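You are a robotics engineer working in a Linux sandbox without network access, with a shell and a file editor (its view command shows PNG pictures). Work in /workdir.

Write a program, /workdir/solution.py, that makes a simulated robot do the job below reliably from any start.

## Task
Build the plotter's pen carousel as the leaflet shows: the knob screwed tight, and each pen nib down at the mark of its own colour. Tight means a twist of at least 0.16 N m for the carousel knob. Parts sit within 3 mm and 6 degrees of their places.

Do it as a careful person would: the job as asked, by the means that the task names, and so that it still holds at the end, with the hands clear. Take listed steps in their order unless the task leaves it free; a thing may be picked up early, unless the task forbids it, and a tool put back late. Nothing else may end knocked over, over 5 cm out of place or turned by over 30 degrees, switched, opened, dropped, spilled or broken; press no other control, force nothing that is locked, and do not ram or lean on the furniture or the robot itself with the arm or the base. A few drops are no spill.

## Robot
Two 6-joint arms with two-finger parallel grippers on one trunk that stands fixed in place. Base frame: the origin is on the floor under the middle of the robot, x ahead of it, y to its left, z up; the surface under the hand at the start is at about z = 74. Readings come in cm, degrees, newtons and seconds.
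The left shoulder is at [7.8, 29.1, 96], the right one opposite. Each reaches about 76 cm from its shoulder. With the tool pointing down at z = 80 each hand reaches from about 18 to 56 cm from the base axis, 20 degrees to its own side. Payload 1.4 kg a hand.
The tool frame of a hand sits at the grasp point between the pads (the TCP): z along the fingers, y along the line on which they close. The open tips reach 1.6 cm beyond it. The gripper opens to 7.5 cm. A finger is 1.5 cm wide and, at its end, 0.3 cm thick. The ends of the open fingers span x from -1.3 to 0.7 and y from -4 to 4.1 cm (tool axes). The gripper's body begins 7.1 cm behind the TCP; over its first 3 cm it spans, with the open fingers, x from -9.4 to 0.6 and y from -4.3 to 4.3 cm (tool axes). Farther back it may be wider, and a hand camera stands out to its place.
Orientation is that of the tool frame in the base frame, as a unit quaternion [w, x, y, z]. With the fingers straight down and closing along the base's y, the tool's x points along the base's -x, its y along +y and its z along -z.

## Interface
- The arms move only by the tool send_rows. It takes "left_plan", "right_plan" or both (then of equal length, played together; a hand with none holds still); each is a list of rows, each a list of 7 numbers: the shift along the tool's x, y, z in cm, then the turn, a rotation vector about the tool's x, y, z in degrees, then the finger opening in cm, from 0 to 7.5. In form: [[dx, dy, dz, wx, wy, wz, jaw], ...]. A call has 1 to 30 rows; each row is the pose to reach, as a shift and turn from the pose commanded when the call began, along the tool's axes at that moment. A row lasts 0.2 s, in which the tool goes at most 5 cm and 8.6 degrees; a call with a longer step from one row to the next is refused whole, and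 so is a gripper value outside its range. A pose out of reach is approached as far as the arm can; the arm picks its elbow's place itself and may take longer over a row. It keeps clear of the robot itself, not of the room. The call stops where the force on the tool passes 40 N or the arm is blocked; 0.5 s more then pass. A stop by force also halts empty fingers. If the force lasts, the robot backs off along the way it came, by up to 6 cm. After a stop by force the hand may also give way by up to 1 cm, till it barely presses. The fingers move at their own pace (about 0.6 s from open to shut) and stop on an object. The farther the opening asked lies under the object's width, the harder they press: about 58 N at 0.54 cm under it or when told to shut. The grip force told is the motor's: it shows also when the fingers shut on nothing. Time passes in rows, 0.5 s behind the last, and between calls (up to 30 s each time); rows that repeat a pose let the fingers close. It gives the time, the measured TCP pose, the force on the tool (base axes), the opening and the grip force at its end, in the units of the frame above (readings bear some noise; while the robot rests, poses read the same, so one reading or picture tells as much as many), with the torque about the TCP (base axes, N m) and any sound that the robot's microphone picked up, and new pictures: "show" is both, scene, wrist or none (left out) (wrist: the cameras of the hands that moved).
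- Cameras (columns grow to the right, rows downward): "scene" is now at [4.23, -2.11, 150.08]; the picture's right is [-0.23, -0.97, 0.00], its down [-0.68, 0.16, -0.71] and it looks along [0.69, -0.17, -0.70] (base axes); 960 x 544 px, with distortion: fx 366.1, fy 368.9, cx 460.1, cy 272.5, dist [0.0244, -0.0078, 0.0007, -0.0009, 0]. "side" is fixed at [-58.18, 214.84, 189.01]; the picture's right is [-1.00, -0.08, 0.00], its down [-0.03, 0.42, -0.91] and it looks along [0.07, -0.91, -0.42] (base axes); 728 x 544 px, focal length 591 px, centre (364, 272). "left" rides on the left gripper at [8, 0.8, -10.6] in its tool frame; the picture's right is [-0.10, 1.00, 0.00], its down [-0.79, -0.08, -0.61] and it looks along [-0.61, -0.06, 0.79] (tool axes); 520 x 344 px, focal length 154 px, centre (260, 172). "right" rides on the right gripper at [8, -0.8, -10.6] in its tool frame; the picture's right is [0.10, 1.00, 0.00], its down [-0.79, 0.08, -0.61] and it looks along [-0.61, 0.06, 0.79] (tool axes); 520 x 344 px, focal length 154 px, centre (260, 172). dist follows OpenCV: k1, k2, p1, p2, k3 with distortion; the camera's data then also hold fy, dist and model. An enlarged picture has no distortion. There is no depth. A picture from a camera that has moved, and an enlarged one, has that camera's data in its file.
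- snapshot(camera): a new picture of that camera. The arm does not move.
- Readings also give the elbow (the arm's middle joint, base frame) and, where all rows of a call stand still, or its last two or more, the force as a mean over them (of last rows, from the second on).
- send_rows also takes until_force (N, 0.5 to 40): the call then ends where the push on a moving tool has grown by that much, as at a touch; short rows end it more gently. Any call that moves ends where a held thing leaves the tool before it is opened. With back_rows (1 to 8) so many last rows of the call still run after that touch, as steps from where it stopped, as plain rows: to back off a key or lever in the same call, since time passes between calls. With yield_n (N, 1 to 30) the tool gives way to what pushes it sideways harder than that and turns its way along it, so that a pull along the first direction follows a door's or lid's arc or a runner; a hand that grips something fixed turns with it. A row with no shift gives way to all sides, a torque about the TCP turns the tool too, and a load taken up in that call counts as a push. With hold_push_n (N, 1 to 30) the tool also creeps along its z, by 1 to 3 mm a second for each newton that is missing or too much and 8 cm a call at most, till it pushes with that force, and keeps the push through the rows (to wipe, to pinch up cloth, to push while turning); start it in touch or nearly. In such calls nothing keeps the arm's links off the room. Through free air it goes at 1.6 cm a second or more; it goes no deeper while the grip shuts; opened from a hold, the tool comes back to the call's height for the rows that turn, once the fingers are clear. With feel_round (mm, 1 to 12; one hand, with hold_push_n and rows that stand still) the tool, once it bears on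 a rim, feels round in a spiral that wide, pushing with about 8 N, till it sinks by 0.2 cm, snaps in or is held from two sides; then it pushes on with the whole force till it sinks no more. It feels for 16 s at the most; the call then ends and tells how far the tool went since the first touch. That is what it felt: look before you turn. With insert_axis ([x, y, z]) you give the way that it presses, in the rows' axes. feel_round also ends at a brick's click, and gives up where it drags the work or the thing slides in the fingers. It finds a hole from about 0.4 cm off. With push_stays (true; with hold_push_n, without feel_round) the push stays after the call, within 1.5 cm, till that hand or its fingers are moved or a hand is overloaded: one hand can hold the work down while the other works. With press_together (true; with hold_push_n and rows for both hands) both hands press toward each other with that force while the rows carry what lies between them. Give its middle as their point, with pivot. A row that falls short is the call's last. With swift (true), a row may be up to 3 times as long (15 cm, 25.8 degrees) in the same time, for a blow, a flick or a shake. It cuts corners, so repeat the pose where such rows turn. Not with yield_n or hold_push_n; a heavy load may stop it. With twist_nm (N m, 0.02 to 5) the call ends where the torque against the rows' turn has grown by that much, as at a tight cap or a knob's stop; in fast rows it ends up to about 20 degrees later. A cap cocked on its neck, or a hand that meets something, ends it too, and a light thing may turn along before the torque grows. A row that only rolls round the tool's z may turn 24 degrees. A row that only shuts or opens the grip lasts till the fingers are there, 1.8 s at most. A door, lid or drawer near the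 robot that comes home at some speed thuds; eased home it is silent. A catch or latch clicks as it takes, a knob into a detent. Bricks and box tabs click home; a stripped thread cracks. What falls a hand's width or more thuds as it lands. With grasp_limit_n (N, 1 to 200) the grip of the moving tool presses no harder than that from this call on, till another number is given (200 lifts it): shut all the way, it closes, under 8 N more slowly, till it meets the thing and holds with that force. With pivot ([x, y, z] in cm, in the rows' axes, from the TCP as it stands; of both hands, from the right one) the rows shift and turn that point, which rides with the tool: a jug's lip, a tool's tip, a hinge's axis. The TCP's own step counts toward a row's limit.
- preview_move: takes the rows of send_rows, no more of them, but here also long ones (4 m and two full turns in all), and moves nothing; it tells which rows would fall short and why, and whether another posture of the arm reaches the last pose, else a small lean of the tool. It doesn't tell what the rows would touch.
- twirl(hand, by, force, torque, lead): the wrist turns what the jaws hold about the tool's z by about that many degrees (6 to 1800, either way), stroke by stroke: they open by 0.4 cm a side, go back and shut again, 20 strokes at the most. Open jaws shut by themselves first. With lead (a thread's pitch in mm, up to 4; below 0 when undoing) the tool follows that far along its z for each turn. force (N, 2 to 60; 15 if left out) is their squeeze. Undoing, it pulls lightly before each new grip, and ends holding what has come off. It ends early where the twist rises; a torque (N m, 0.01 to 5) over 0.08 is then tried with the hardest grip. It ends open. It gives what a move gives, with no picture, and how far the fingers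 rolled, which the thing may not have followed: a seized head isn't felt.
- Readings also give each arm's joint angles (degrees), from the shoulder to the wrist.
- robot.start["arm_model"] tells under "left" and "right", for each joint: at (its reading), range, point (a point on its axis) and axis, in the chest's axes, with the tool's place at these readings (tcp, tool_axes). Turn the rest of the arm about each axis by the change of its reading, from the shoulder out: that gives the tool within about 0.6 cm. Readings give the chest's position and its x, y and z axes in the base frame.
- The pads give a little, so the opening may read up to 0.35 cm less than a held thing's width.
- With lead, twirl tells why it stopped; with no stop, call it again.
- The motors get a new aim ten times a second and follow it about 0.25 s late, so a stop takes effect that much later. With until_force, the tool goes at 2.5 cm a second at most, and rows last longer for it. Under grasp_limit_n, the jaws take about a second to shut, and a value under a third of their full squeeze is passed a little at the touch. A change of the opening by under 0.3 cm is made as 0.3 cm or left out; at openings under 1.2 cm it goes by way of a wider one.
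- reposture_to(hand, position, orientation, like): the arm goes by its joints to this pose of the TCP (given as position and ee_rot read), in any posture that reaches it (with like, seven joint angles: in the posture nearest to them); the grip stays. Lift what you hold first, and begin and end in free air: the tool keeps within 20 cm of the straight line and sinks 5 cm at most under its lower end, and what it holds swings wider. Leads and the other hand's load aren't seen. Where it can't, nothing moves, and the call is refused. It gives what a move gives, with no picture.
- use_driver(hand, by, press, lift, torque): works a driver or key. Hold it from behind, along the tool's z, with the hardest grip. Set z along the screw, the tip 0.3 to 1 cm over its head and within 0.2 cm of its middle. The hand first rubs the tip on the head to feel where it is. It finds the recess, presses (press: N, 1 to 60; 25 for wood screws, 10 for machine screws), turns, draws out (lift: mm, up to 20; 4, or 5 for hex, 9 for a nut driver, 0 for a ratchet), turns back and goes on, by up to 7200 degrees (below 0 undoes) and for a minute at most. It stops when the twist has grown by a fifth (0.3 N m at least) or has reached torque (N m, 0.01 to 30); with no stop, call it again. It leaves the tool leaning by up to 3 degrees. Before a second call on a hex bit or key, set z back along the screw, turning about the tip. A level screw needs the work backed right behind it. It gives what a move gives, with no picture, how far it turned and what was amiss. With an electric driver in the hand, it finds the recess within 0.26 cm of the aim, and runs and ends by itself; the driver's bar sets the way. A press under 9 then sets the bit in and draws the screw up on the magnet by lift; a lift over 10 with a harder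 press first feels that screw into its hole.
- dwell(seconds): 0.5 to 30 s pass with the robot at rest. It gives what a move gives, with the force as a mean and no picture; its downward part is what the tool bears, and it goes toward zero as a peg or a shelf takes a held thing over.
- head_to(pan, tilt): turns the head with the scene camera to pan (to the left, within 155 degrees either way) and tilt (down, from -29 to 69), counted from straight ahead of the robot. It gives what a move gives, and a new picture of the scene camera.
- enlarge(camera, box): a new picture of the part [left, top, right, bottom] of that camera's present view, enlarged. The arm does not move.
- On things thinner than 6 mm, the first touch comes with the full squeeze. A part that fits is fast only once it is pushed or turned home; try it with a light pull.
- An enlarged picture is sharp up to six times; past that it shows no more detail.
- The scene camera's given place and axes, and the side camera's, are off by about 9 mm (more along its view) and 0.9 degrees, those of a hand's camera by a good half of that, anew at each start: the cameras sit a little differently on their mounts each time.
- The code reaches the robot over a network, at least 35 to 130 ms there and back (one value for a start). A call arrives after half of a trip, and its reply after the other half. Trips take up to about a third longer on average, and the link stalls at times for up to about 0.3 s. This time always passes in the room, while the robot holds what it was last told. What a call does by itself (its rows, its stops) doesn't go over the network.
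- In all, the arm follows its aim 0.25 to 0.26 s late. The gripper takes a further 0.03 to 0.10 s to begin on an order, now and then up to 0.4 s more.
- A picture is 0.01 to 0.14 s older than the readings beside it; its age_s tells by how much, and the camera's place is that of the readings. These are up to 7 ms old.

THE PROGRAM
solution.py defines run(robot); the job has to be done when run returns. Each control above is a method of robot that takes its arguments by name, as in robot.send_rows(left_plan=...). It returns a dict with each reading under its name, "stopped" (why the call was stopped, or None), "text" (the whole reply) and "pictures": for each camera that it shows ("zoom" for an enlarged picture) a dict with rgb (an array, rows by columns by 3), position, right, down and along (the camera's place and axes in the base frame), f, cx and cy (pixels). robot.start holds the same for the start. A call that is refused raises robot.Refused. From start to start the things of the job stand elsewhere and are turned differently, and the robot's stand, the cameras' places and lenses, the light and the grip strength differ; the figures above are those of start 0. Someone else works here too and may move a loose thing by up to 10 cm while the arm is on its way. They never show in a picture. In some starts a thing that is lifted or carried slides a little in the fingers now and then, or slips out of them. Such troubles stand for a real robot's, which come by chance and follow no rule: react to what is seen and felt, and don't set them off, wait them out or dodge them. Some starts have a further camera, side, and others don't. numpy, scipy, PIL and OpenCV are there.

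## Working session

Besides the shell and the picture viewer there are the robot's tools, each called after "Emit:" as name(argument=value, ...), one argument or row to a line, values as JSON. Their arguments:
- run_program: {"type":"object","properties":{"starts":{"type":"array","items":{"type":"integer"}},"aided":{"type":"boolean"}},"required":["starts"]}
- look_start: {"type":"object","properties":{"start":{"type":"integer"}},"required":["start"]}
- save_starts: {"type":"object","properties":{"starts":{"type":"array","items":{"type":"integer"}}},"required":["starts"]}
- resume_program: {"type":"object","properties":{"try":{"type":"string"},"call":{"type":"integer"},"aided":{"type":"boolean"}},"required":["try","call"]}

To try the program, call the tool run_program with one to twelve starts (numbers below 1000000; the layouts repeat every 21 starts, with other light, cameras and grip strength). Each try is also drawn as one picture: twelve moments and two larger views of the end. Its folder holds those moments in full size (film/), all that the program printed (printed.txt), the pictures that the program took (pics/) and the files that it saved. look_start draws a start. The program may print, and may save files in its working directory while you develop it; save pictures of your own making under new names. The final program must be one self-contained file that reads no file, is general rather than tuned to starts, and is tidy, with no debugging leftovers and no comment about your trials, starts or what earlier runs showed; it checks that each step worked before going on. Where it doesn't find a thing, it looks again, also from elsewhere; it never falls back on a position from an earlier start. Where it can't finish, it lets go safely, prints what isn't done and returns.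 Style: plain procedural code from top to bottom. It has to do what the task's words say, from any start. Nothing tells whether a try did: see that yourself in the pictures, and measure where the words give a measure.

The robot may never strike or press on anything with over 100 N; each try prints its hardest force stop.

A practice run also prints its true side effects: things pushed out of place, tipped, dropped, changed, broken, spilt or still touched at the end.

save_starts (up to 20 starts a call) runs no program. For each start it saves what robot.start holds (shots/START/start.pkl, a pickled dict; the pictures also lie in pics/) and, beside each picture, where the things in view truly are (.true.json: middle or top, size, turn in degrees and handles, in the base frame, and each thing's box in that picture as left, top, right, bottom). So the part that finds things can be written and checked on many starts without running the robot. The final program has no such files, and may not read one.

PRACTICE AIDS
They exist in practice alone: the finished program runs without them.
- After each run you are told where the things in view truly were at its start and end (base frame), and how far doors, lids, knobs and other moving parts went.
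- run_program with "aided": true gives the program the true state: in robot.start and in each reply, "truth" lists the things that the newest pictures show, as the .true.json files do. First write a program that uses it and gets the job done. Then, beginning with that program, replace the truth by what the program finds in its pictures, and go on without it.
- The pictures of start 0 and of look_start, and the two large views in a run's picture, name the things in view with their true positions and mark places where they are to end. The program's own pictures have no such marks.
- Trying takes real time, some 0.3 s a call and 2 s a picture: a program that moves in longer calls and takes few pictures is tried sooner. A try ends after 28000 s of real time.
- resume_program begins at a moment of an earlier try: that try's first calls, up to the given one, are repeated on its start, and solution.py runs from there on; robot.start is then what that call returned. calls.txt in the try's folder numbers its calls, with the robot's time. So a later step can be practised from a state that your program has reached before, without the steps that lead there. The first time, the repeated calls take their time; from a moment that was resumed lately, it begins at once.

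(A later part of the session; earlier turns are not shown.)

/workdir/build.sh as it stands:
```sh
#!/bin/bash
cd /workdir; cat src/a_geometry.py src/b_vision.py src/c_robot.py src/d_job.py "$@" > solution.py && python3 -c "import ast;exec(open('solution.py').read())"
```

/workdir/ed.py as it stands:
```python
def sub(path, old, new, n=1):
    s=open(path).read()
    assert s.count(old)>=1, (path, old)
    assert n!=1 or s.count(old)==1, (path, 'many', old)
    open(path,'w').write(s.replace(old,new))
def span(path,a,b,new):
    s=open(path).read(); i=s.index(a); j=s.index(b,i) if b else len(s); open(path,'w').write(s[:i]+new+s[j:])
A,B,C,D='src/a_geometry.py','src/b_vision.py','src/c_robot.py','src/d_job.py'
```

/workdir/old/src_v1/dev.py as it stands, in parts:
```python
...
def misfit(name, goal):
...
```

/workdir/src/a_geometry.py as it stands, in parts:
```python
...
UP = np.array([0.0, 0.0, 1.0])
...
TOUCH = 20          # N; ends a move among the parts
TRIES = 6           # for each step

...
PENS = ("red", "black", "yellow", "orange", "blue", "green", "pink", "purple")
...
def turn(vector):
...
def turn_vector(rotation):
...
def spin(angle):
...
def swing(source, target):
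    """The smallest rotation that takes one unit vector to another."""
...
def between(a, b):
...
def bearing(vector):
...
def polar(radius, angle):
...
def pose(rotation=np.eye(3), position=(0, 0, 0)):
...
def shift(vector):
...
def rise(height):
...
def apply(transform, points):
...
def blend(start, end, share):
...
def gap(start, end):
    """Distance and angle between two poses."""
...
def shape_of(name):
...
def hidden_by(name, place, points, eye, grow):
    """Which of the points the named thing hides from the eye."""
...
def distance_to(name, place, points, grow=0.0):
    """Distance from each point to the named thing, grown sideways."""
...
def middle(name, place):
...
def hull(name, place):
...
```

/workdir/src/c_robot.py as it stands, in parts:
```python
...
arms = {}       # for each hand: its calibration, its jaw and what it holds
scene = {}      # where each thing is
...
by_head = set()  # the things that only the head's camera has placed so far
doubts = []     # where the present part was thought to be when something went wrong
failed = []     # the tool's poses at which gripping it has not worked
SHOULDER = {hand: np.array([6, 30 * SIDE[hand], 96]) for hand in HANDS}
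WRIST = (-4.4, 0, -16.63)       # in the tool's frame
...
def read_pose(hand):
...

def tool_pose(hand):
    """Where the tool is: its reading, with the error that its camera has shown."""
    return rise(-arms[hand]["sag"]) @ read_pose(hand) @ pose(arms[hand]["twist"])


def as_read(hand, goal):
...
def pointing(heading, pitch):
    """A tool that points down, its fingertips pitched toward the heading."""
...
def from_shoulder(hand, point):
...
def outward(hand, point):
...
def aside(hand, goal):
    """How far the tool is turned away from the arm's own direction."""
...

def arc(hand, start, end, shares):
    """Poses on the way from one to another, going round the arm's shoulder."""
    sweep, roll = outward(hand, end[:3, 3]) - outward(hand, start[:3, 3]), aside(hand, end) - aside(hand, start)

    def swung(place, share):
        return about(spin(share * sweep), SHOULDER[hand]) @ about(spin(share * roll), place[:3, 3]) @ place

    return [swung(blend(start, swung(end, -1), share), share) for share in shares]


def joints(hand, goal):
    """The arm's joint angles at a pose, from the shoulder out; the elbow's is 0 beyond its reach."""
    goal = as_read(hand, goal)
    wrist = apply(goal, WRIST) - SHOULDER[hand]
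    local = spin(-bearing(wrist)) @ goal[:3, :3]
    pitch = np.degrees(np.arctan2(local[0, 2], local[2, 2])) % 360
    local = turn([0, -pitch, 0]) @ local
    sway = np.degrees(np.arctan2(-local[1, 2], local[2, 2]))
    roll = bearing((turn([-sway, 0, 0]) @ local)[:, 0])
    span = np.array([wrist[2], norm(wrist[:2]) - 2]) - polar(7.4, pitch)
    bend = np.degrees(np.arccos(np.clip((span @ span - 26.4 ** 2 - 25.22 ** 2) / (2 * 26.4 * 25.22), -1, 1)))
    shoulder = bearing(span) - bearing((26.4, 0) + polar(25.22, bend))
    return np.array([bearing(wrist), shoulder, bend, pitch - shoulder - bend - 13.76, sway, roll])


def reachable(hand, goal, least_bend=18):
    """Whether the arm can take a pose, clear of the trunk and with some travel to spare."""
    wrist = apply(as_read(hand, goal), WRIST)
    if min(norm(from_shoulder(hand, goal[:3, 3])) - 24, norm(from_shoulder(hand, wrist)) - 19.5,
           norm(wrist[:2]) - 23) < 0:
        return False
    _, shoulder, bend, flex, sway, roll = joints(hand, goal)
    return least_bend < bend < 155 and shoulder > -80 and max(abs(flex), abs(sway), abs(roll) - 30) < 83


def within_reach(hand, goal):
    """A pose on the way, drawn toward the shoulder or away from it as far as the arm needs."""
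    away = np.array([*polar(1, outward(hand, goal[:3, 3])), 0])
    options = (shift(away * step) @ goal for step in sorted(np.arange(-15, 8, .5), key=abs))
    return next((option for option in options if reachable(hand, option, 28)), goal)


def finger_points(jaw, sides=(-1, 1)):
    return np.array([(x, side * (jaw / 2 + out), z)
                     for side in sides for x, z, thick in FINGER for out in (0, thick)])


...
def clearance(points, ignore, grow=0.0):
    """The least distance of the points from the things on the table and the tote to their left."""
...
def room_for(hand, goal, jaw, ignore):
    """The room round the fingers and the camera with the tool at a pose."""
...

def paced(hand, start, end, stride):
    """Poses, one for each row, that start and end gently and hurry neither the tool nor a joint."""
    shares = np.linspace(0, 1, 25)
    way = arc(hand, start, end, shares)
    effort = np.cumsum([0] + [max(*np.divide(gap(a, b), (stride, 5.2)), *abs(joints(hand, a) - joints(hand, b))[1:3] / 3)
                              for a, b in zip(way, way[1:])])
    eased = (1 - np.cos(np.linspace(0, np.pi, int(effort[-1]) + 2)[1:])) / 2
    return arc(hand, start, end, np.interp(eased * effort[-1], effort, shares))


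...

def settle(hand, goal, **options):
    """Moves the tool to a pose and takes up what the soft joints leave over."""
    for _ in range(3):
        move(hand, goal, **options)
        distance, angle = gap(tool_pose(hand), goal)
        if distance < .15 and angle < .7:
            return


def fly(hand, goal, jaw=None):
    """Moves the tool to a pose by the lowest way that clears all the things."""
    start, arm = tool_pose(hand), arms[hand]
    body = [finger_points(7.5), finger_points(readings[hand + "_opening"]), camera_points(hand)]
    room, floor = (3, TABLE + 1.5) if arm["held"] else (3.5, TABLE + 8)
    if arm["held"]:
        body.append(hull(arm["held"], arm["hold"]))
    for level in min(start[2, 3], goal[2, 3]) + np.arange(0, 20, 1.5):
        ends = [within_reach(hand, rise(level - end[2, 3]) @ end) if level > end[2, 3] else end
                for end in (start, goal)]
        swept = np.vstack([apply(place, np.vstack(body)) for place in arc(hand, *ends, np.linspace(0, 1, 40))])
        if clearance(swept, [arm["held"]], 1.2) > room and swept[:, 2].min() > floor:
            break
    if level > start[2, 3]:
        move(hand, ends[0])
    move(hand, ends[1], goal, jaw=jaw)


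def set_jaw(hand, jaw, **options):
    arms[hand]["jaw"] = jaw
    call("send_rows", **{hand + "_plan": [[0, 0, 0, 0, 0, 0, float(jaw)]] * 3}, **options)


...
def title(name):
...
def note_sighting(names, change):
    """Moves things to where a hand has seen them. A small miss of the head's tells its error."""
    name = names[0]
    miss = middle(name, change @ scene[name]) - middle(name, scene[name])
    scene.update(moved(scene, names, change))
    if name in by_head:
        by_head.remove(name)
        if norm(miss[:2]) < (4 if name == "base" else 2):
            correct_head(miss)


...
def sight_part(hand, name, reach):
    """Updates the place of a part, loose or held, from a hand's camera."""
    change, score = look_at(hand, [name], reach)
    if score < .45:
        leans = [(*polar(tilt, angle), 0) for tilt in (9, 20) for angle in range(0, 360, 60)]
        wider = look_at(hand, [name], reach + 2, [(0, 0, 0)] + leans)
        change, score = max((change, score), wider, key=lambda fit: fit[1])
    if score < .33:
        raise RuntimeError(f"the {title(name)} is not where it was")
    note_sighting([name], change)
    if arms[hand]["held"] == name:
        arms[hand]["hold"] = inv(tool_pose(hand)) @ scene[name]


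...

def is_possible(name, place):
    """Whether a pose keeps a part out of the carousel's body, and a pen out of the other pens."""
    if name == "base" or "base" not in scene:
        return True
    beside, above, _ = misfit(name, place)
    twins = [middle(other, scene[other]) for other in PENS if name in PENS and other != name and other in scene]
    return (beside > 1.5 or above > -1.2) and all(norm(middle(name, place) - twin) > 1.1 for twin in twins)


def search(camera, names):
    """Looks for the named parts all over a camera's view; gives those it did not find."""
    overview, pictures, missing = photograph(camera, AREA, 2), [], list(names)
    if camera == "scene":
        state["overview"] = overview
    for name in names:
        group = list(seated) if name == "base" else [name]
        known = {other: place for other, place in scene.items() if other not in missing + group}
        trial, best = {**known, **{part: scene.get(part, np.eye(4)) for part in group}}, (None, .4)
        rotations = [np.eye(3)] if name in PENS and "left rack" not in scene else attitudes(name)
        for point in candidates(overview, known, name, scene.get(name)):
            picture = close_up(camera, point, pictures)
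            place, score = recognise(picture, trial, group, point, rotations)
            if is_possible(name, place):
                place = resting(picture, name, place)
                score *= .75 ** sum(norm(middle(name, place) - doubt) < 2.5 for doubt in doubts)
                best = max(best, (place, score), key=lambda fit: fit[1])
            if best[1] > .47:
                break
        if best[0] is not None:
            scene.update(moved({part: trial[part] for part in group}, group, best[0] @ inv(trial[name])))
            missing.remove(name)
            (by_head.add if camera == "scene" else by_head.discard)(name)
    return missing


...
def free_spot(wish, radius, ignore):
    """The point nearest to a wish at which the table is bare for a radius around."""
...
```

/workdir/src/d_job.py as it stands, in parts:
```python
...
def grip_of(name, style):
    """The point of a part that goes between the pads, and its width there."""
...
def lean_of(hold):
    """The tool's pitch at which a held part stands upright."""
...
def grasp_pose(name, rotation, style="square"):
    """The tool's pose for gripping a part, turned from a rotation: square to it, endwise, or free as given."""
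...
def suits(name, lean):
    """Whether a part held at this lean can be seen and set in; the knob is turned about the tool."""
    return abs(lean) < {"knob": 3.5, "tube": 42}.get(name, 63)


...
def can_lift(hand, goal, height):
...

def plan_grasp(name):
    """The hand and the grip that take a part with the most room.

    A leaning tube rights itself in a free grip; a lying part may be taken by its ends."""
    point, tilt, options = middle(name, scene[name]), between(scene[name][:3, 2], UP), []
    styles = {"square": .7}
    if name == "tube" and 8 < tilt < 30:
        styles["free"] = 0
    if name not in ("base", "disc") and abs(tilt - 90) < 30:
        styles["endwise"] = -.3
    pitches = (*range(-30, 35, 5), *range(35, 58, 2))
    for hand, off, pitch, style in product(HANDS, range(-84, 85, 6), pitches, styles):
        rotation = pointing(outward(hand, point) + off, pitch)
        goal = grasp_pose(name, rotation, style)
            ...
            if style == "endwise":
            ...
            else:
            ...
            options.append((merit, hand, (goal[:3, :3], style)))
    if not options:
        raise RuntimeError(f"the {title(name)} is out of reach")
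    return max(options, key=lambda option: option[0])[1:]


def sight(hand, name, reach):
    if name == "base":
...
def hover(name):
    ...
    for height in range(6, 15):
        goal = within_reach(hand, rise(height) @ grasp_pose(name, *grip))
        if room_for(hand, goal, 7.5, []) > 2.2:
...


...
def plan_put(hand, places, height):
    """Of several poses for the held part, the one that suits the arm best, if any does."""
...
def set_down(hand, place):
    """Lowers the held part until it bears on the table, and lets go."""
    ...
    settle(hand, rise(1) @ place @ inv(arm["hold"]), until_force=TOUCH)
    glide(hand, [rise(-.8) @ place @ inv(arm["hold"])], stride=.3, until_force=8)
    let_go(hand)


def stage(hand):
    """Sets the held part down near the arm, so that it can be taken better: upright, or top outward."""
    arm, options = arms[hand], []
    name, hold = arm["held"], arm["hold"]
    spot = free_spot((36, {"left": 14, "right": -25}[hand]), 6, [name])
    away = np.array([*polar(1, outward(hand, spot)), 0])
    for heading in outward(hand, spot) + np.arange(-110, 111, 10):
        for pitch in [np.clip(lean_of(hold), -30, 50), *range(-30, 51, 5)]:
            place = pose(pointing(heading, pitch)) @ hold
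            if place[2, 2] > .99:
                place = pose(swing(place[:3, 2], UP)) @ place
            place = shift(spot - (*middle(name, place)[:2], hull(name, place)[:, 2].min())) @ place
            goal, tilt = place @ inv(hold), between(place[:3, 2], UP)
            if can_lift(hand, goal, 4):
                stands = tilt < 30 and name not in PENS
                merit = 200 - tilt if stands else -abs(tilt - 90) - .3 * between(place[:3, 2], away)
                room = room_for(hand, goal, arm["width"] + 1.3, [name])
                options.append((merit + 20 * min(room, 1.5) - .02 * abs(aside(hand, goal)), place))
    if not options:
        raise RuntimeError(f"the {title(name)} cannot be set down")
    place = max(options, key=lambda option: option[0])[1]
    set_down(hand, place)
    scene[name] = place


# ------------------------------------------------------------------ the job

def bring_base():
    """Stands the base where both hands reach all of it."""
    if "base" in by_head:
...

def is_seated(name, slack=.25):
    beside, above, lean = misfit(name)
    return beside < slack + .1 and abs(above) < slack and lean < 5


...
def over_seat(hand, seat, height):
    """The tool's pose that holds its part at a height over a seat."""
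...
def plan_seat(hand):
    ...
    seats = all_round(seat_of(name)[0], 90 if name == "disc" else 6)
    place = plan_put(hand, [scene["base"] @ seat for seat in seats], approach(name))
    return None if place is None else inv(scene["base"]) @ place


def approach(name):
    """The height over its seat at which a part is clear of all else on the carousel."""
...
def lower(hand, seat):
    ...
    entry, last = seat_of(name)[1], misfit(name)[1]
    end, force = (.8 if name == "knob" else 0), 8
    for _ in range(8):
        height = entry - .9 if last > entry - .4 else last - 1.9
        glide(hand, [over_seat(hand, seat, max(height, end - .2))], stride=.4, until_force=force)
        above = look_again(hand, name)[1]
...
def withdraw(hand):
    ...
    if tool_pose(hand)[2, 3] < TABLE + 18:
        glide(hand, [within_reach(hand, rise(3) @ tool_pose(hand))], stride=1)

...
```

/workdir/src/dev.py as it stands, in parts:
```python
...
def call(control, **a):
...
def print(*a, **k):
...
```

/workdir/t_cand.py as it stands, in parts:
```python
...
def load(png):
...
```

```bash
cd /workdir && python3 - <<'E'
import glob,re,pickle
for d in sorted(glob.glob('runs/018*')):
    L=open(d+'/log.txt').read().split('\n'); seen=set(); step=None
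    for i,l in enumerate(L):
        if l.startswith('do_step'): step=l.split()[1]
        if l.startswith('PRINT') and 'not where' in l and step not in seen:
            seen.add(step)
            k=max(j for j in range(i) if re.match(r'(take|stage|survey|insert|view_|line_up|lower|let_go|   -> (l|r))',L[j]))
            fits=[x for x in L[k:i] if x.startswith('  L')]
            print(d[9:],L[k].strip()[:70],'|',' '.join(' '.join(x.split()[:3:2]) for x in fits[-5:]),'|',re.sub(r' +',' ',re.sub(r'moved.*tilt','tilt',fits[-1]))[-75:])
s=pickle.load(open('shots/0/start.pkl','rb'))
for j in s['arm_model']['right']['joints'] if 'joints' in s['arm_model']['right'] else s['arm_model']['right'].items(): print(j)
E
cat kin.py
```

```text
start10 -> right square pitch 30 heading 54 outward -13 lean 30 room 2.4 | L117 0.22 L118 0.26 L119 0.30 | g91 at [ 59.08 -38.3 75.66] tilt 23.4 true [-25.6, -162.3, 1.7] y-123.0 t90
start10 view_carousel right | L425 0.39 L426 0.31 L427 0.40 |  polished at [35.23 -6.31 77.63] tilt 0.0 true [34.6, -5.0, 77.6] y-49.0 t0
start10 view_carousel right | L885 0.39 L886 0.31 |  0.31 g49 at [35.27 -6.25 78.35] tilt 0.0 true [34.6, -5.0, 77.6] y-49.0 t0
start10 view_carousel right | L1251 0.38 L1252 0.27 L1253 0.36 |  polished at [35.22 -6.45 78.09] tilt 4.2 true [34.6, -5.0, 77.6] y-49.0 t0
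start10 view_carousel right | L1832 0.38 L1833 0.39 |  0.39 g49 at [35.34 -6.29 77.65] tilt 0.3 true [34.6, -5.0, 77.6] y-49.0 t0
start10 view_carousel right | L2401 0.37 L2402 0.38 | e 0.38 g49 at [35.4 -6.33 77.67] tilt 0.1 true [34.6, -5.0, 77.6] y-49.0 t0
start10 view_carousel right | L3323 0.38 L3324 0.29 L3325 0.32 |  polished at [35.36 -6.37 78.4 ] tilt 0.2 true [34.6, -5.0, 77.6] y-49.0 t0
start13 -> left square pitch 15 heading -28 outward -28 lean 75 room 2.2 | L353 0.22 L354 0.32 | 32 g91 at [36.85 14.89 73.08] tilt 80.6 true [37.0, 15.3, 74.9] y-120.0 t94
start13 -> left endwise pitch 3 heading -85 outward 0 lean -97 room -3.3 | L392 0.05 L393 0.08 | 0.08 g91 at [48.85 32.6 79.3 ] tilt 110.2 true [53.5, 31.2, 74.8] y94.0 t94
start13 -> left square pitch 46 heading -42 outward -50 lean 20 room 0.5 | L649 0.00 L650 0.00 | 00 g91 at [37.07 -7.93 77.56] tilt 12.1 true [38.9, -31.3, 74.8] y105.0 t94
start19 -> left square pitch 47 heading -40 outward -47 lean 21 room 0.5 | L282 0.19 L283 0.00 | .00 g91 at [40.13 -4.41 74.99] tilt 46.6 true [54.6, -4.2, 74.9] y-81.0 t94
start19 -> right square pitch 48 heading 42 outward 32 lean 4 room 0.5 | L482 0.00 L483 0.24 | 24 g91 at [41.32 -8.54 74.19] tilt 48.5 true [29.4, -19.3, 74.8] y112.0 t94
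start19 -> right square pitch 10 heading 25 outward 26 lean 82 room 2.2 | L671 0.13 L672 0.18 |  g91 at [ 30.43 -19.74 71.66] tilt 71.4 true [30.5, -20.8, 74.8] y-58.0 t94
start19 -> right square pitch 37 heading 41 outward 41 lean -40 room 0.8 | L730 0.00 L731 0.00 | 0.00 g91 at [40.01 -0.52 76.87] tilt 76.9 true [41.7, 0.7, 75.2] y-52.0 t76
start3 -> right square pitch 25 heading 9 outward 9 lean 66 room 10.0 | L134 0.05 L135 0.05 | g91 at [ 41.49 -28.21 77.86] tilt 109.6 true [22.9, -14.4, 74.9] y-76.0 t94
start3 -> right square pitch 31 heading 81 outward 20 lean 125 room 5.6 | L251 0.60 L252 0.57 L253 0.55 L254 0.43 L255 0.46 | ished at [ 57.1 -12.87 76.77] tilt 96.6 true [57.1, -13.1, 77.1] y171.0 t94
start3 -> right square pitch 25 heading -253 outward 51 lean 118 room 1.0 | L566 0.54 L567 0.54 | .54 g91 at [41.7 12.76 75.13] tilt 93.8 true [41.7, 11.7, 74.8] y-163.0 t94
start3 -> right square pitch 20 heading -26 outward -26 lean 20 room 4.0 | L601 0.27 L602 0.42 L603 0.48 L604 0.54 | shed at [ 46.27 -53.81 76.46] tilt 10.8 true [36.8, -26.1, 74.9] y-53.0 t94
start4 -> right square pitch 25 heading 8 outward 8 lean 69 room 7.1 | L620 0.63 L621 0.01 L622 0.05 | g91 at [ 38.53 -23.64 76.75] tilt 110.7 true [35.4, -35.1, 74.9] y-31.0 t94
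start8 -> right square pitch 53 heading 10 outward 42 lean 21 room 1.7 | L597 0.19 L598 0.31 L599 0.36 | polished at [49.92 2.7 79.46] tilt 29.7 true [58.7, -35.3, 74.9] y159.0 t94
start8 -> right square pitch 10 heading 25 outward 26 lean 78 room 2.3 | L853 0.16 L854 0.17 | 7 g91 at [ 28.7 -18.96 74.75] tilt 106.4 true [29.1, -18.6, 74.9] y73.0 t94
('at', [-24.6, 5.12, 0.0, 102.02, 72.57, 90.54, -24.34])
('range', [[-148.0, 173.0], [-88.0, 118.0], [0.0, 0.0], [2.0, 175.0], [-88.0, 88.0], [2.0, 178.0], [-118.0, 118.0]])
('point', [[6.0, -30.0, -4.09], [7.82, -30.83, 0.0], [7.82, -30.83, 0.0], [9.96, -31.81, 26.29], [32.85, -42.29, 24.81], [36.48, -43.96, 17.43], [32.89, -42.35, 13.88]])
('axis', [[0.0, 0.0, 1.0], [0.4163, 0.9092, 0.0], [0.0, 0.0, 0.0], [0.4163, 0.9092, 0.0], [0.4163, 0.9092, 0.0], [-0.9092, 0.4163, -0.0051], [0.0007, -0.0107, -0.9999]])
('slides', [False, False, False, False, False, False, False])
('tcp', [28.5, -42.47, 0.78])
('tool_axes', [[-1.0, 0.0047, -0.0007], [0.0047, 0.9999, -0.0107], [0.0007, -0.0107, -0.9999]])
import numpy as np, pickle
from scipy.spatial.transform import Rotation as Rot
def rotv(v): return Rot.from_rotvec(v).as_matrix()
def fk(m,q):
    R=np.eye(3); t=np.zeros(3)
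    for i in range(7):
        a=np.array(m['axis'][i]); 
        if not a.any(): continue
        a=a/np.linalg.norm(a); p=np.array(m['point'][i])
        r=rotv(a*np.radians(q[i]-m['at'][i]))
        t=t+R@(p-r@p); R=R@r
    return R@np.array(m['tcp'])+t, R@np.array(m['tool_axes']).T
if __name__=='__main__':
    np.set_printoptions(precision=3,suppress=True)
    for s in (0,5,16):
      d=pickle.load(open(f'shots/{s}/start.pkl','rb'))
      for h in ('left','right'):
        m=d['arm_model'][h]
        q=[0,0,0,0,0,90,0]
        R=np.eye(3); t=np.zeros(3)
        print(s,h, m['at'], m['range'])
        for i in range(7):
            a=np.array(m['axis'][i]); 
            if not a.any(): continue
            p=np.array(m['point'][i])
            print('   ',i,R@p+t,R@a)
            r=rotv(a*np.radians(q[i]-m['at'][i]))
            t=t+R@(p-r@p); R=R@r
        print(*fk(m,q))

def Rz(a):
    c,s=np.cos(np.radians(a)),np.sin(np.radians(a)); return np.array([[c,-s,0],[s,c,0],[0,0,1.]])
def Ry(a):
    c,s=np.cos(np.radians(a)),np.sin(np.radians(a)); return np.array([[c,0,s],[0,1,0],[-s,0,c]])
def Rx(a):
    c,s=np.cos(np.radians(a)),np.sin(np.radians(a)); return np.array([[1,0,0],[0,c,-s],[0,s,c]])
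def tool(psi,phi,lean=0):
    return Rz(psi)@Rx(lean)@Ry(180-phi)
def ik(hand,p,R):
    sh=np.array([6,30. if hand=='left' else -30.,96])
    w=p-R@np.array([4.4,0,16.63])-sh
    yaw=np.degrees(np.arctan2(w[1],w[0]))
    L=Rz(-yaw)@R
    pitch=np.degrees(np.arctan2(L[0,2],L[2,2]))%360
    M=Ry(-pitch)@L
    j5=np.degrees(np.arctan2(-M[1,2],M[2,2]))
    N=Rx(-j5)@M
    j6=np.degrees(np.arctan2(N[1,0],N[0,0]))
    r=np.hypot(w[0],w[1])-2-7.4*np.sin(np.radians(pitch)); z=w[2]-7.4*np.cos(np.radians(pitch))
    d=np.hypot(r,z); a,b=26.4,25.22
    c=(d*d-a*a-b*b)/(2*a*b)
    e=np.degrees(np.arccos(np.clip(c,-1,1)))
    j2=np.degrees(np.arctan2(r,z)-np.arctan2(b*np.sin(np.radians(e)),a+b*np.cos(np.radians(e))))
    j3=e+13.76
    j4=pitch-j2-j3
    return np.array([yaw,j2,j3,j4,j5,j6]), a+b-d
def ok(hand,p,R,m=3,ms=0.7):
    q,slack=ik(hand,p,R)
    return slack>ms and q[2]<175-m and abs(q[3])<88-m and abs(q[4])<88-m and abs(q[5])<118-m and -88<q[1]<118
```

```bash
cd /workdir && python3 - <<'E'
import glob,re
for d in sorted(glob.glob('runs/018*')):
    L=open(d+'/log.txt').read().split('\n'); step=None; lean=None
    for i,l in enumerate(L):
        if l.startswith('do_step'): step=l.split()[1]; dropped=False
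        if l.startswith('DROP'): dropped=True
        if 'grip point' in l: lean=l.split('lean')[1].split()[0]
        if l.startswith('line_up') and dropped:
            out=[]
            for x in L[i+1:i+80]:
                if x.startswith(('do_step','PRINT','line_up')): out.append(x[:50] if x[0]=='P' else x[:7]); break
                if x.startswith(('lower','let_go','tighten')): out.append(x.split()[0])
                if x.startswith('tighten'): break
                if 'misfit' in x: out.append(re.sub(r' +',' ',x[x.index('['):]))
            sc=[x.split()[2] for x in L[i+1:i+25] if x.startswith('  L') and 'base' in x][:2]
            print(d[9:],step,'lean',lean,sc,' '.join(out)[:230])
E
```

```text
start13 tube lean 18.3 ['0.79', '0.78'] [0.04 4.93 0.17] lower [0.12 3.69 0.39] [0.09 1.76 0.18] [ 0.05 -0.03 0.18] let_go [ 0.04 -0.04 0.21] do_step
start13 knob lean 0.9 ['0.69', '0.69'] [0.08 1.68 0.1 ] [0.03 1.63 0.09] lower [0.03 0.72 0.03] tighten
start13 green lean 21.4 ['0.62', '0.63'] [0.12 3.74 0.41] [0.1 3.58 0.38] [0.16 3.72 0.25] [0.11 3.73 0.08] [0.14 3.78 0.13] [0.03 3.72 0.08] lower [0.06 2.48 0.89] [0.1 0.4 0.71] [0.1 0.01 0.92] let_go [0.08 0.1 0.59] do_step
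start19 tube lean 19.9 ['0.82', '0.82'] [0.11 4.9 0.12] [0.04 4.84 0.1 ] lower [0.06 3.65 0.03] [0.04 1.74 0.13] [ 0.09 -0.03 0.07] let_go [ 0.09 -0.03 0.12] do_step
start19 knob lean 0.9 ['0.72', '0.69'] [0.05 1.78 0.44] lower [0.04 0.69 0.13] tighten
start3 tube lean 23.0 ['0.80', '0.80'] [0.12 4.96 0.24] [0.04 4.83 0.37] lower [0.09 3.81 0.37] [0.04 1.83 0.19] [ 0.03 -0.03 0.11] let_go [ 0.03 -0.03 0.12] do_step
start3 knob lean 0.6 ['0.71', '0.70'] [0.13 1.76 0.38] [0.08 1.58 0.16] [0.01 1.59 0.23] lower [0.01 0.81 0.36] tighten
start3 blue lean 62.7 ['0.65', '0.66'] [0.14 3.66 0.22] [0.1 3.71 0.2 ] [0.18 3.75 0.19] [0.15 3.76 0.24] [0.1 3.72 0.27] [0.06 3.66 0.1 ] lower [0.13 2.32 0.06] [0.07 0.42 0.3 ] [0.12 0.33 0.27] [ 0.38 -0.06 2.05] let_go [ 0.21 -0.03 0.1 ] do_step
start3 purple lean 21.0 ['0.71', '0.70'] [0.26 3.62 0.44] [0.17 3.6 0.16] [0.06 3.59 0.19] lower [0.19 2.69 0.45] [0.13 0.75 0.14] [ 0.09 -0.1 0.87] let_go [0.03 0.12 2.21] PRINT The carousel is built.
start4 tube lean 19.7 ['0.78', '0.78'] [0.02 5.03 0.3 ] lower [0.05 3.55 0.24] [0.04 1.62 0.3 ] [ 0.08 -0.04 0.16] let_go [ 0.08 -0.04 0.16] do_step
start4 knob lean 1.0 ['0.69', '0.69'] [0.11 1.74 0.35] [0.08 1.57 0.15] lower [0.01 0.74 0.19] tighten
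start8 tube lean 10.7 ['0.76', '0.75'] [0.08 4.84 0.34] lower [0.08 3.53 0.25] [0.05 1.73 0.05] [ 0.14 -0.05 0.5 ] let_go [ 0.14 -0.05 0.24] do_step
start8 knob lean 0.4 ['0.69', '0.69'] [0.1 1.65 0.37] [0.05 1.58 0.13] lower [0.04 0.87 0.03] tighten
start8 blue lean 60.8 ['0.67', '0.66'] [0.46 3.76 0.8 ] [0.04 3.66 0.1 ] lower [0.03 2.37 0.11] [0.07 0.48 0.08] [ 0.19 -0.09 0.86] let_go [ 0.04 -0.04 1.14] do_step
start8 green lean 29.6 ['0.63', '0.63'] [0.04 3.63 0.38] lower [0.09 2.56 0.23] [0.03 0.56 0.21] [ 0.1 -0.02 0.57] let_go [ 0.11 -0.07 0.85] do_step
start8 pink lean 21.3 ['0.60', '0.64'] [0.04 3.82 0.23] lower [0.04 2.38 1.5 ] [0.13 0.43 0.99] [0.03 0.03 0.37] let_go [0.04 0.26 2.11] PRINT pink pen: the pink pen does not sit in its p
start8 pink lean 21.1 ['0.64', '0.65'] [0.12 3.74 0.12] [0.04 3.58 0.15] lower [0.02 2.47 0.35] [0.01 0.55 0.63] [0.05 0. 0.63] let_go [0.06 0.25 1.9 ] do_step
```

```bash
cd /workdir && python3 - <<'E'
import glob,re,numpy as np
# head/hand search results for lost parts against the truth
for d in sorted(glob.glob('runs/018*')):
    if 'start10' in d: continue
    L=open(d+'/log.txt').read().split('\n'); step=None; blocks=[]; cur=None
    for i,l in enumerate(L):
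        if l.startswith('do_step'): step=l.split()[1]
        if l.startswith('search') and step: cur=[l.split()[1],step,[]]; blocks.append(cur)
        elif cur and l.startswith('  L'):
            m=re.match(r'  L(\d+) (\w+) ([\d.]+) \S+ at \[([^\]]*)\].*tilt ([\d.]+) true \[([^\]]*)\] y\S+ t(\d+)',l)
            if m and m[2]==step: cur[2].append((int(m[1]),float(m[3]),np.array(m[4].split(),float),float(m[5]),np.array(m[6].split(','),float),int(m[7])))
        elif not l.startswith(('  L','  #')): cur=None
    seen=set(); good=[]
    for cam,step,F in blocks:
        if not F: continue
        b=max(F,key=lambda f:f[1]); key=(step,cam,tuple(F[0][4].round(0)))
        if key in seen: continue
        seen.add(key); e=np.linalg.norm((b[2]-b[4])[:2]); t=[f[1] for f in F if np.linalg.norm((f[2]-f[4])[:2])<2.5]; fa=max([f[1] for f in F if np.linalg.norm((f[2]-f[4])[:2])>=2.5]+[0])
        if e<2.5 and b[1]>.47 and fa<.4: good.append(b[1]); continue
        print(d[9:],cam,step,'n',len(F),'L',b[0],b[1],b[2].round(1),b[3],'true',b[4],b[5],'true-fit',max(t+[0]),'false',fa)
    print(d[9:],'clean finds',len(good),min(good),np.median(good))
E
```

```text
start13 scene tube n 2 L 41 0.73 [ 52.7 -36.   79.5] 0.6 true [ 52.2 -35.6  80.6] 0 true-fit 0.73 false 0.53
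start13 left yellow n 13 L 456 0.51 [52.1 19.7 76.1] 8.0 true [53.5 31.2 74.8] 94 true-fit 0 false 0.51
start13 scene orange n 14 L 635 0.59 [ 38.6 -31.2  75.2] 94.5 true [ 38.9 -31.3  74.8] 94 true-fit 0.59 false 0.58
start13 clean finds 21 0.55 0.6
start19 scene yellow n 12 L 281 0.68 [51.4 11.2 80.1] 1.9 true [54.6 -4.2 74.9] 94 true-fit 0.62 false 0.68
start19 scene orange n 12 L 380 0.59 [ 35.7 -25.   75.5] 94.0 true [ 43.3 -32.2  74.9] 94 true-fit 0.4 false 0.59
start19 scene orange n 16 L 419 0.61 [ 35.7 -25.   75.5] 94.0 true [ 29.4 -19.3  74.8] 94 true-fit 0.59 false 0.61
start19 right orange n 14 L 456 0.62 [ 36.2 -24.4  74.8] 94.6 true [ 29.4 -19.3  74.8] 94 true-fit 0.59 false 0.62
start19 clean finds 19 0.57 0.6
start3 scene black n 9 L 206 0.61 [65.8 -2.  75.1] 93.3 true [65.8 -1.1 74.8] 94 true-fit 0.61 false 0.47
start3 scene blue n 11 L 492 0.67 [45.9  9.  79.5] 1.8 true [ 29.2 -31.5  74.9] 94 true-fit 0.35 false 0.67
start3 clean finds 18 0.56 0.635
start4 clean finds 16 0.57 0.62
start8 scene orange n 3 L 594 0.59 [ 58.2 -34.8  76.2] 94.9 true [ 58.7 -35.3  74.9] 94 true-fit 0.59 false 0.5
start8 left orange n 5 L 644 0.66 [ 58.2 -35.4  75.8] 96.1 true [ 58.7 -35.3  74.9] 94 true-fit 0.66 false 0.53
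start8 scene orange n 11 L 677 0.6 [ 36.3 -24.7  75.6] 93.8 true [ 29.2 -19.1  74.8] 94 true-fit 0.58 false 0.6
start8 left orange n 13 L 758 0.63 [47.9 11.2 79.6] 3.8 true [ 29.2 -19.1  74.8] 94 true-fit 0 false 0.63
start8 clean finds 16 0.49 0.58
```

```bash
cd /workdir && for a in '13 646' '19 281' '19 480' '19 728'; do set -- $a; grep -B3 -A4 "^  L$2 " runs/018_start$1/log.txt | grep -v '^  #' | sed -E 's/  */ /g; s/moved.*tilt/tilt/' | cut -c1-130; echo; done; grep -A12 "^  L268 " runs/018_start19/log.txt | sed -E 's/  */ /g; s/moved.*tilt/tilt/; s/true.*//' | cut -c1-130
```

```text
 L643 orange 0.30 g122 at [ 51.81 -39.56 77.74] tilt 18.1 true [38.9, -31.3, 74.8] y105.0 t94
 L644 orange 0.34 polished at [ 51.86 -39.35 77.62] tilt 14.7 true [38.9, -31.3, 74.8] y105.0 t94
 L645 orange 0.53 g122 at [52.72 30.4 75.23] tilt 91.8 true [38.9, -31.3, 74.8] y105.0 t94
 L646 orange 0.21 g122 at [ 51.42 -47.87 78.51] tilt 24.3 true [38.9, -31.3, 74.8] y105.0 t94
 L647 orange 0.24 g122 at [ 47.1 -33.36 79.53] tilt 92.9 true [38.9, -31.3, 74.8] y105.0 t94
 L648 orange 0.26 g122 at [ 36.01 -10.33 78.94] tilt 22.9 true [38.9, -31.3, 74.8] y105.0 t94
insert orange
take orange

 L278 yellow 0.23 g122 at [ 46.82 -31.21 79.76] tilt 93.5 true [54.6, -4.2, 74.9] y-81.0 t94
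 L279 yellow 0.20 g122 at [51.37 23.65 76.33] tilt 91.1 true [54.6, -4.2, 74.9] y-81.0 t94
 L280 yellow 0.59 g122 at [ 51.57 -45.31 80.77] tilt 3.8 true [54.6, -4.2, 74.9] y-81.0 t94
 L281 yellow 0.68 g122 at [51.39 11.21 80.08] tilt 1.9 true [54.6, -4.2, 74.9] y-81.0 t94
insert yellow
take yellow
plan_grasp yellow
 -> left square pitch 47 heading -40 outward -47 lean 21 room 0.5

 L478 orange 0.30 g7 at [41.47 -7.33 73.91] tilt 50.5 true [29.4, -19.3, 74.8] y112.0 t94
 L479 orange 0.38 polished at [42.31 -6.14 73.22] tilt 50.2 true [29.4, -19.3, 74.8] y112.0 t94
 L480 orange 0.43 g91 at [41.84 -6.89 73.39] tilt 45.8 true [29.4, -19.3, 74.8] y112.0 t94
 L481 orange 0.48 polished at [42.25 -6.28 72.94] tilt 44.4 true [29.4, -19.3, 74.8] y112.0 t94
plan_grasp orange
 -> right square pitch 48 heading 42 outward 32 lean 4 room 0.5

search scene
 L728 green 0.53 g122 at [40.82 0.73 76.61] tilt 72.8 true [41.7, 0.7, 75.2] y-52.0 t76
 L729 green 0.59 polished at [41.03 0.78 76.29] tilt 75.9 true [41.7, 0.7, 75.2] y-52.0 t76
insert green
take green
plan_grasp green

 L268 base 0.75 g7 at [34.93 -6. 77.57] tilt 0.0 
 -> sag 0.29 head [-1.29 0.02] twist [ 0.07 1.13 -4.24]
 L269 yellow 0.09 g5 at [37.42 -5.18 78.59] tilt 0.7 
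survey
 #938 1705s r [ 22.1 -53.9 100.1] n20 d[ -9.91 -44.89 10.93] err[0.09 0.06 0.07] 0.3 F [0. 0. 1.] Tz 0.01 jaw 7.5 0 
search scene
 L270 yellow 0.62 g122 at [54.17 -4.17 75.43] tilt 93.8 
 L271 yellow 0.38 g122 at [40.14 -5.35 76.99] tilt 27.7 
 L272 yellow 0.42 polished at [40.24 -5.35 76.79] tilt 27.6 
 L273 yellow 0.35 g122 at [51.71 15.68 77.89] tilt 18.9 
 L274 yellow 0.29 g122 at [51.57 24.87 77.77] tilt 20.4 
 L275 yellow 0.31 polished at [51.55 24.83 77.75] tilt 19.6 
 L276 yellow 0.29 g122 at [ 51.79 -37.46 77.92] tilt 19.2 
```

```bash
cd /workdir && cat > /tmp/e2.py <<'E'
from ed import *
span(C,'def arc(','def joints(','')
sub(C,'''def reachable(hand, goal, least_bend=18):''','''def tool_at(hand, angles):
    """The pose that goes with the arm's joint angles."""
    yaw, shoulder, bend, flex, sway, roll = angles
    pitch = shoulder + bend + flex + 13.76
    up, out = polar(26.4, shoulder) + polar(25.22, shoulder + bend) + polar(7.4, pitch)
    rotation = spin(yaw) @ turn([0, pitch, 0]) @ turn([sway, 0, 0]) @ spin(roll)
    return corrected(hand, pose(rotation, SHOULDER[hand] + (*polar(out + 2, yaw), up) - rotation @ WRIST))


def reachable(hand, goal, least_bend=18):''')
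sub(C,'''max(abs(flex), abs(sway), abs(roll) - 30) < 83''','''abs(flex) < 83 and abs(sway) < 72 and abs(roll) < 112''')
sub(C,'''def tool_pose(hand):
    """Where the tool is: its reading, with the error that its camera has shown."""
    return rise(-arms[hand]["sag"]) @ read_pose(hand) @ pose(arms[hand]["twist"])
''','''def corrected(hand, reading):
    """Where the tool is at a reading, given the error that its camera has shown."""
    return rise(-arms[hand]["sag"]) @ reading @ pose(arms[hand]["twist"])


def tool_pose(hand):
    return corrected(hand, read_pose(hand))
''')
span(C,'def within_reach(','def finger_points(','''def within_reach(hand, goal, limit=15):
    """A pose on the way, drawn toward the shoulder or away from it as far as the arm needs."""
    away = np.array([*polar(1, outward(hand, goal[:3, 3])), 0])
    options = (shift(away * step) @ goal for step in sorted(np.arange(-limit, limit + .1, limit / 20), key=abs))
    return next((option for option in options if reachable(hand, option, 28)), goal)


def lifted(hand, place, height):
    """A pose raised about straight up, or else by the shoulder alone."""
    if height < .1:
        return place
    goal = within_reach(hand, rise(height) @ place, .6 * height)
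    if reachable(hand, goal):
        return goal
    angle = np.degrees(height / norm(from_shoulder(hand, place[:3, 3])))
    return tool_at(hand, joints(hand, place) - (0, angle, 0, 0, 0, 0))


''')
span(C,'def paced(','def settle(','''def straight(hand, start, end, shares):
    return [blend(start, end, share) for share in shares]


def by_joints(hand, start, end, shares):
    first, last = joints(hand, start), joints(hand, end)
    return [tool_at(hand, first + share * (last - first)) for share in shares]


def paced(hand, goal, stride, route):
    """Poses, one for each row, that start and end gently and hurry neither the tool nor a joint."""
    start, shares = tool_pose(hand), np.linspace(0, 1, 25)
    way = route(hand, start, goal, shares)
    turned = abs(np.diff([joints(hand, place) for place in way], axis=0)) / (6, 3, 3, 6, 6, 6)
    gone = np.array([gap(*piece) for piece in zip(way, way[1:])]) / (stride, 5.2)
    effort = np.cumsum([0, *np.hstack([turned, gone]).max(1)])
    eased = (1 - np.cos(np.linspace(0, np.pi, int(effort[-1]) + 2)[1:])) / 2
    return route(hand, start, goal, np.interp(eased * effort[-1], effort, shares)) + [goal]


def glide(hand, goal, jaw=None, stride=2.5, route=straight, **options):
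    """Moves the tool to a pose; tells what stopped it."""
    arm, path, origin = arms[hand], paced(hand, goal, stride, route), read_pose(hand)
    arm["jaw"] = arm["jaw"] if jaw is None else jaw
    for first in range(0, len(path), 30):
        steps = [inv(origin) @ as_read(hand, place) for place in path[first:first + 30]]
        rows = [[*step[:3, 3].tolist(), *turn_vector(step[:3, :3]).tolist(), float(arm["jaw"])]
                for step in steps]
        reply = call("send_rows", **{hand + "_plan": rows}, **options)
        origin = origin @ steps[-1]
        if reply["stopped"] or gap(read_pose(hand), origin)[0] > 3.5:
            return reply["stopped"] or "it fell short"
    return None


def move(hand, goal, **options):
    stopped = glide(hand, goal, **options)
    if stopped:
        raise RuntimeError(f"the {hand} hand did not get there: {stopped}")


''')
span(C,'    for level in min(start[2, 3]','def set_jaw(','''    for level in min(start[2, 3], goal[2, 3]) + np.arange(0, 22, 1.0):
        ends = [lifted(hand, end, level - end[2, 3]) for end in (start, goal)]
        swept = np.vstack([apply(place, np.vstack(body)) for place in by_joints(hand, *ends, np.linspace(0, 1, 40))])
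        if clearance(swept, [arm["held"]], 1.2) > room and swept[:, 2].min() > floor:
            break
    if ends[0] is not start:
        move(hand, ends[0])
    move(hand, ends[1], jaw=jaw, stride=2 if arm["held"] else 3, route=by_joints)
    if ends[1] is not goal:
        move(hand, goal)


''')
span(C,'def is_possible(','def search(','''def is_possible(name, place):
    """Whether a pose keeps a part out of the carousel's body, and a pen out of the other pens."""
    if name == "base" or "base" not in scene:
        return True
    beside, above, lean = misfit(name, place)
    core = apply(place, shape_of(name)["middle"] * np.linspace(.2, 1.8, 7)[:, None])
    if name in PENS and any(norm(core[3] - middle(other, scene[other])) < 1.1
                            for other in PENS if other != name and other in scene):
        return False
    if beside < 1.5 and above > -1.2 or name in PENS and lean < 12 and above > -1.2:
        return True
    return all(distance_to(other, scene[other], core, -.8).min() > 0 for other in seated if other != name)


''')
sub(C,'''    if score < .33:
        raise RuntimeError(f"the {title(name)} is not where it was")''','''    if score < .33 or not is_possible(name, change @ scene[name]):
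        doubts.append(middle(name, scene[name]))
        raise RuntimeError(f"the {title(name)} is not where it was")''')
sub(C,'doubts = []     # where the present part was thought to be when something went wrong','doubts = []     # where the present part was thought to be, in vain')
sub(D,'''            if name in by_head:
                doubts.append(middle(name, scene[name]))
''','')
sub(D,'''    if not options:
        raise RuntimeError(f"the {title(name)} is out of reach")
    return max(options, key=lambda option: option[0])[1:]
''','''    if not options:
        doubts.append(point)
        raise RuntimeError(f"the {title(name)} is out of reach")
    options = sorted(options, key=lambda option: -option[0])[:150]
    return max(options, key=lambda option: option[0] + 5 * min(share_seen(name, *option[1:]), .4))[1:]
''')
sub(D,'''def plan_grasp(''','''def share_seen(name, hand, grip):
    """How much of a part the hand's camera shows from a little above a grip."""
    eye, points = (rise(4.5) @ grasp_pose(name, *grip) @ arms[hand]["mount"])[:3, 3], hull(name, scene[name])[::5]
    return 1 - np.any([hidden_by(other, place, points, eye, 0) for other, place in scene.items() if other != name], 0).mean()


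def plan_grasp(''')
sub(D,'''    return abs(lean) < {"knob": 3.5, "tube": 42}.get(name, 63)''','''    return abs(lean) < 3.5 if name == "knob" else -25 < lean < (42 if name == "tube" else 68)''')
sub(D,'glide(hand, [rise(-.8) @ place @ inv(arm["hold"])], stride','glide(hand, rise(-.8) @ place @ inv(arm["hold"]), stride')
sub(D,'glide(hand, [over_seat(hand, seat, max(height, end - .2))], stride','glide(hand, over_seat(hand, seat, max(height, end - .2)), stride')
sub(D,'glide(hand, [within_reach(hand, rise(3) @ tool_pose(hand))], stride=1)','glide(hand, lifted(hand, tool_pose(hand), 3), stride=1)')
sub(D,'goal = within_reach(hand, rise(height) @ grasp_pose(name, *grip))','goal = lifted(hand, grasp_pose(name, *grip), height)')
span(D,'def stage(hand):','# ------------------------------------------------------------------ the job','''def stage(hand):
    """Sets the held part down near the arm, so that it can be taken better: upright, or lying top outward."""
    arm, options = arms[hand], []
    name, hold = arm["held"], arm["hold"]
    spot = free_spot((35, {"left": 14, "right": -25}[hand]), 6, [name])
    for heading in outward(hand, spot) + np.arange(-110, 111, 10):
        for pitch in [np.clip(lean_of(hold), -30, 50), *range(-30, 51, 5)]:
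            place = pose(pointing(heading, pitch)) @ hold
            if place[2, 2] > .99:
                place = pose(swing(place[:3, 2], UP)) @ place
            place = shift(spot - (*middle(name, place)[:2], hull(name, place)[:, 2].min())) @ place
            goal, tilt = place @ inv(hold), between(place[:3, 2], UP)
            if can_lift(hand, goal, 4):
                merit = 20 * min(room_for(hand, goal, arm["width"] + 1.3, [name]), 1.5) - .02 * abs(aside(hand, goal))
                if tilt < 30 and name not in PENS:
                    merit += 200 - tilt
                else:
                    again = pose(pointing(bearing(place[:3, 2]), -30), apply(place, grip_of(name, "square")[0]))
                    merit += (30 * can_lift(hand, again, 5) + 10 * min(room_for(hand, again, 5, [name]), 3)
                              - abs(tilt - 92) - .1 * abs(aside(hand, again)))
                options.append((merit, place))
    if not options:
        raise RuntimeError(f"the {title(name)} cannot be set down")
    place = max(options, key=lambda option: option[0])[1]
    set_down(hand, place)
    scene[name] = place


''')
sub(D,'''def is_seated(name, slack=.25):
    beside, above, lean = misfit(name)
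    return beside < slack + .1 and abs(above) < slack and lean < 5''','''def is_seated(name):
    beside, above, lean = misfit(name)
    return beside < .35 and abs(above) < .4 and lean < 5''')
sub(D,'''    place = plan_put(hand, [scene["base"] @ seat for seat in seats], approach(name))
    return None if place is None else inv(scene["base"]) @ place
''','''    early = release_height(hand)
    place = plan_put(hand, [rise(early) @ scene["base"] @ seat for seat in seats], approach(name) - early)
    return None if place is None else inv(scene["base"]) @ rise(-early) @ place


def release_height(hand):
    """The knob stays on top of its stud. A pen held crosswise slides the last bit by itself."""
    if arms[hand]["held"] == "knob":
        return .8
    return 1.4 if arms[hand]["held"] in PENS and lean_of(arms[hand]["hold"]) > 45 else 0
''')
sub(D,'end, force = (.8 if name == "knob" else 0), 8','end, force = release_height(hand), 8')
sub(A,'TRIES = 6 ','TRIES = 8 ')
E
python3 /tmp/e2.py && ./build.sh src/dev.py && cat plan2.py | head -30
```

```text
exec(open('plantest.py').read().split("if __name__")[0])
def board(hand,bx,by):
    scene.clear(); scene['base']=shift((35,-6,74)); c=np.array([bx-6.4,by])
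    scene[hand+' rack']=pose(np.eye(3),(*c,TABLE))
    for i,n in enumerate(PENS[:4]): scene[n]=shift((c[0],c[1]+4.4*(i-1.5),75.9))
def cell(n):
    try:
        h,r=plan_grasp(n); g=grasp_pose(n,*r); return f"{room_for(h,g,wide(n),[n]):4.1f}/{between(g[:3,2],-UP):2.0f}"
    except RuntimeError: return '  --   '
for n,tilt,by in (('tube',20,-40),('tube',20,-49)):
    print(n,tilt,by)
    for dx in (4,7,9,11):
        row=[]
        for dy in (-12,-7,-2,3,8):
            board('left' if n=='disc' else 'right',59,by); Rm=turn([0,tilt,0]); z={'tube':76.2 if not tilt else 75.9,'knob':76,'disc':75.7}[n]
            scene[n]=pose(Rm,np.array([59+dx,by+dy,z])-Rm@shape_of(n)['middle']); row.append(cell(n))
        print('  x',59+dx,*row,flush=True)
```

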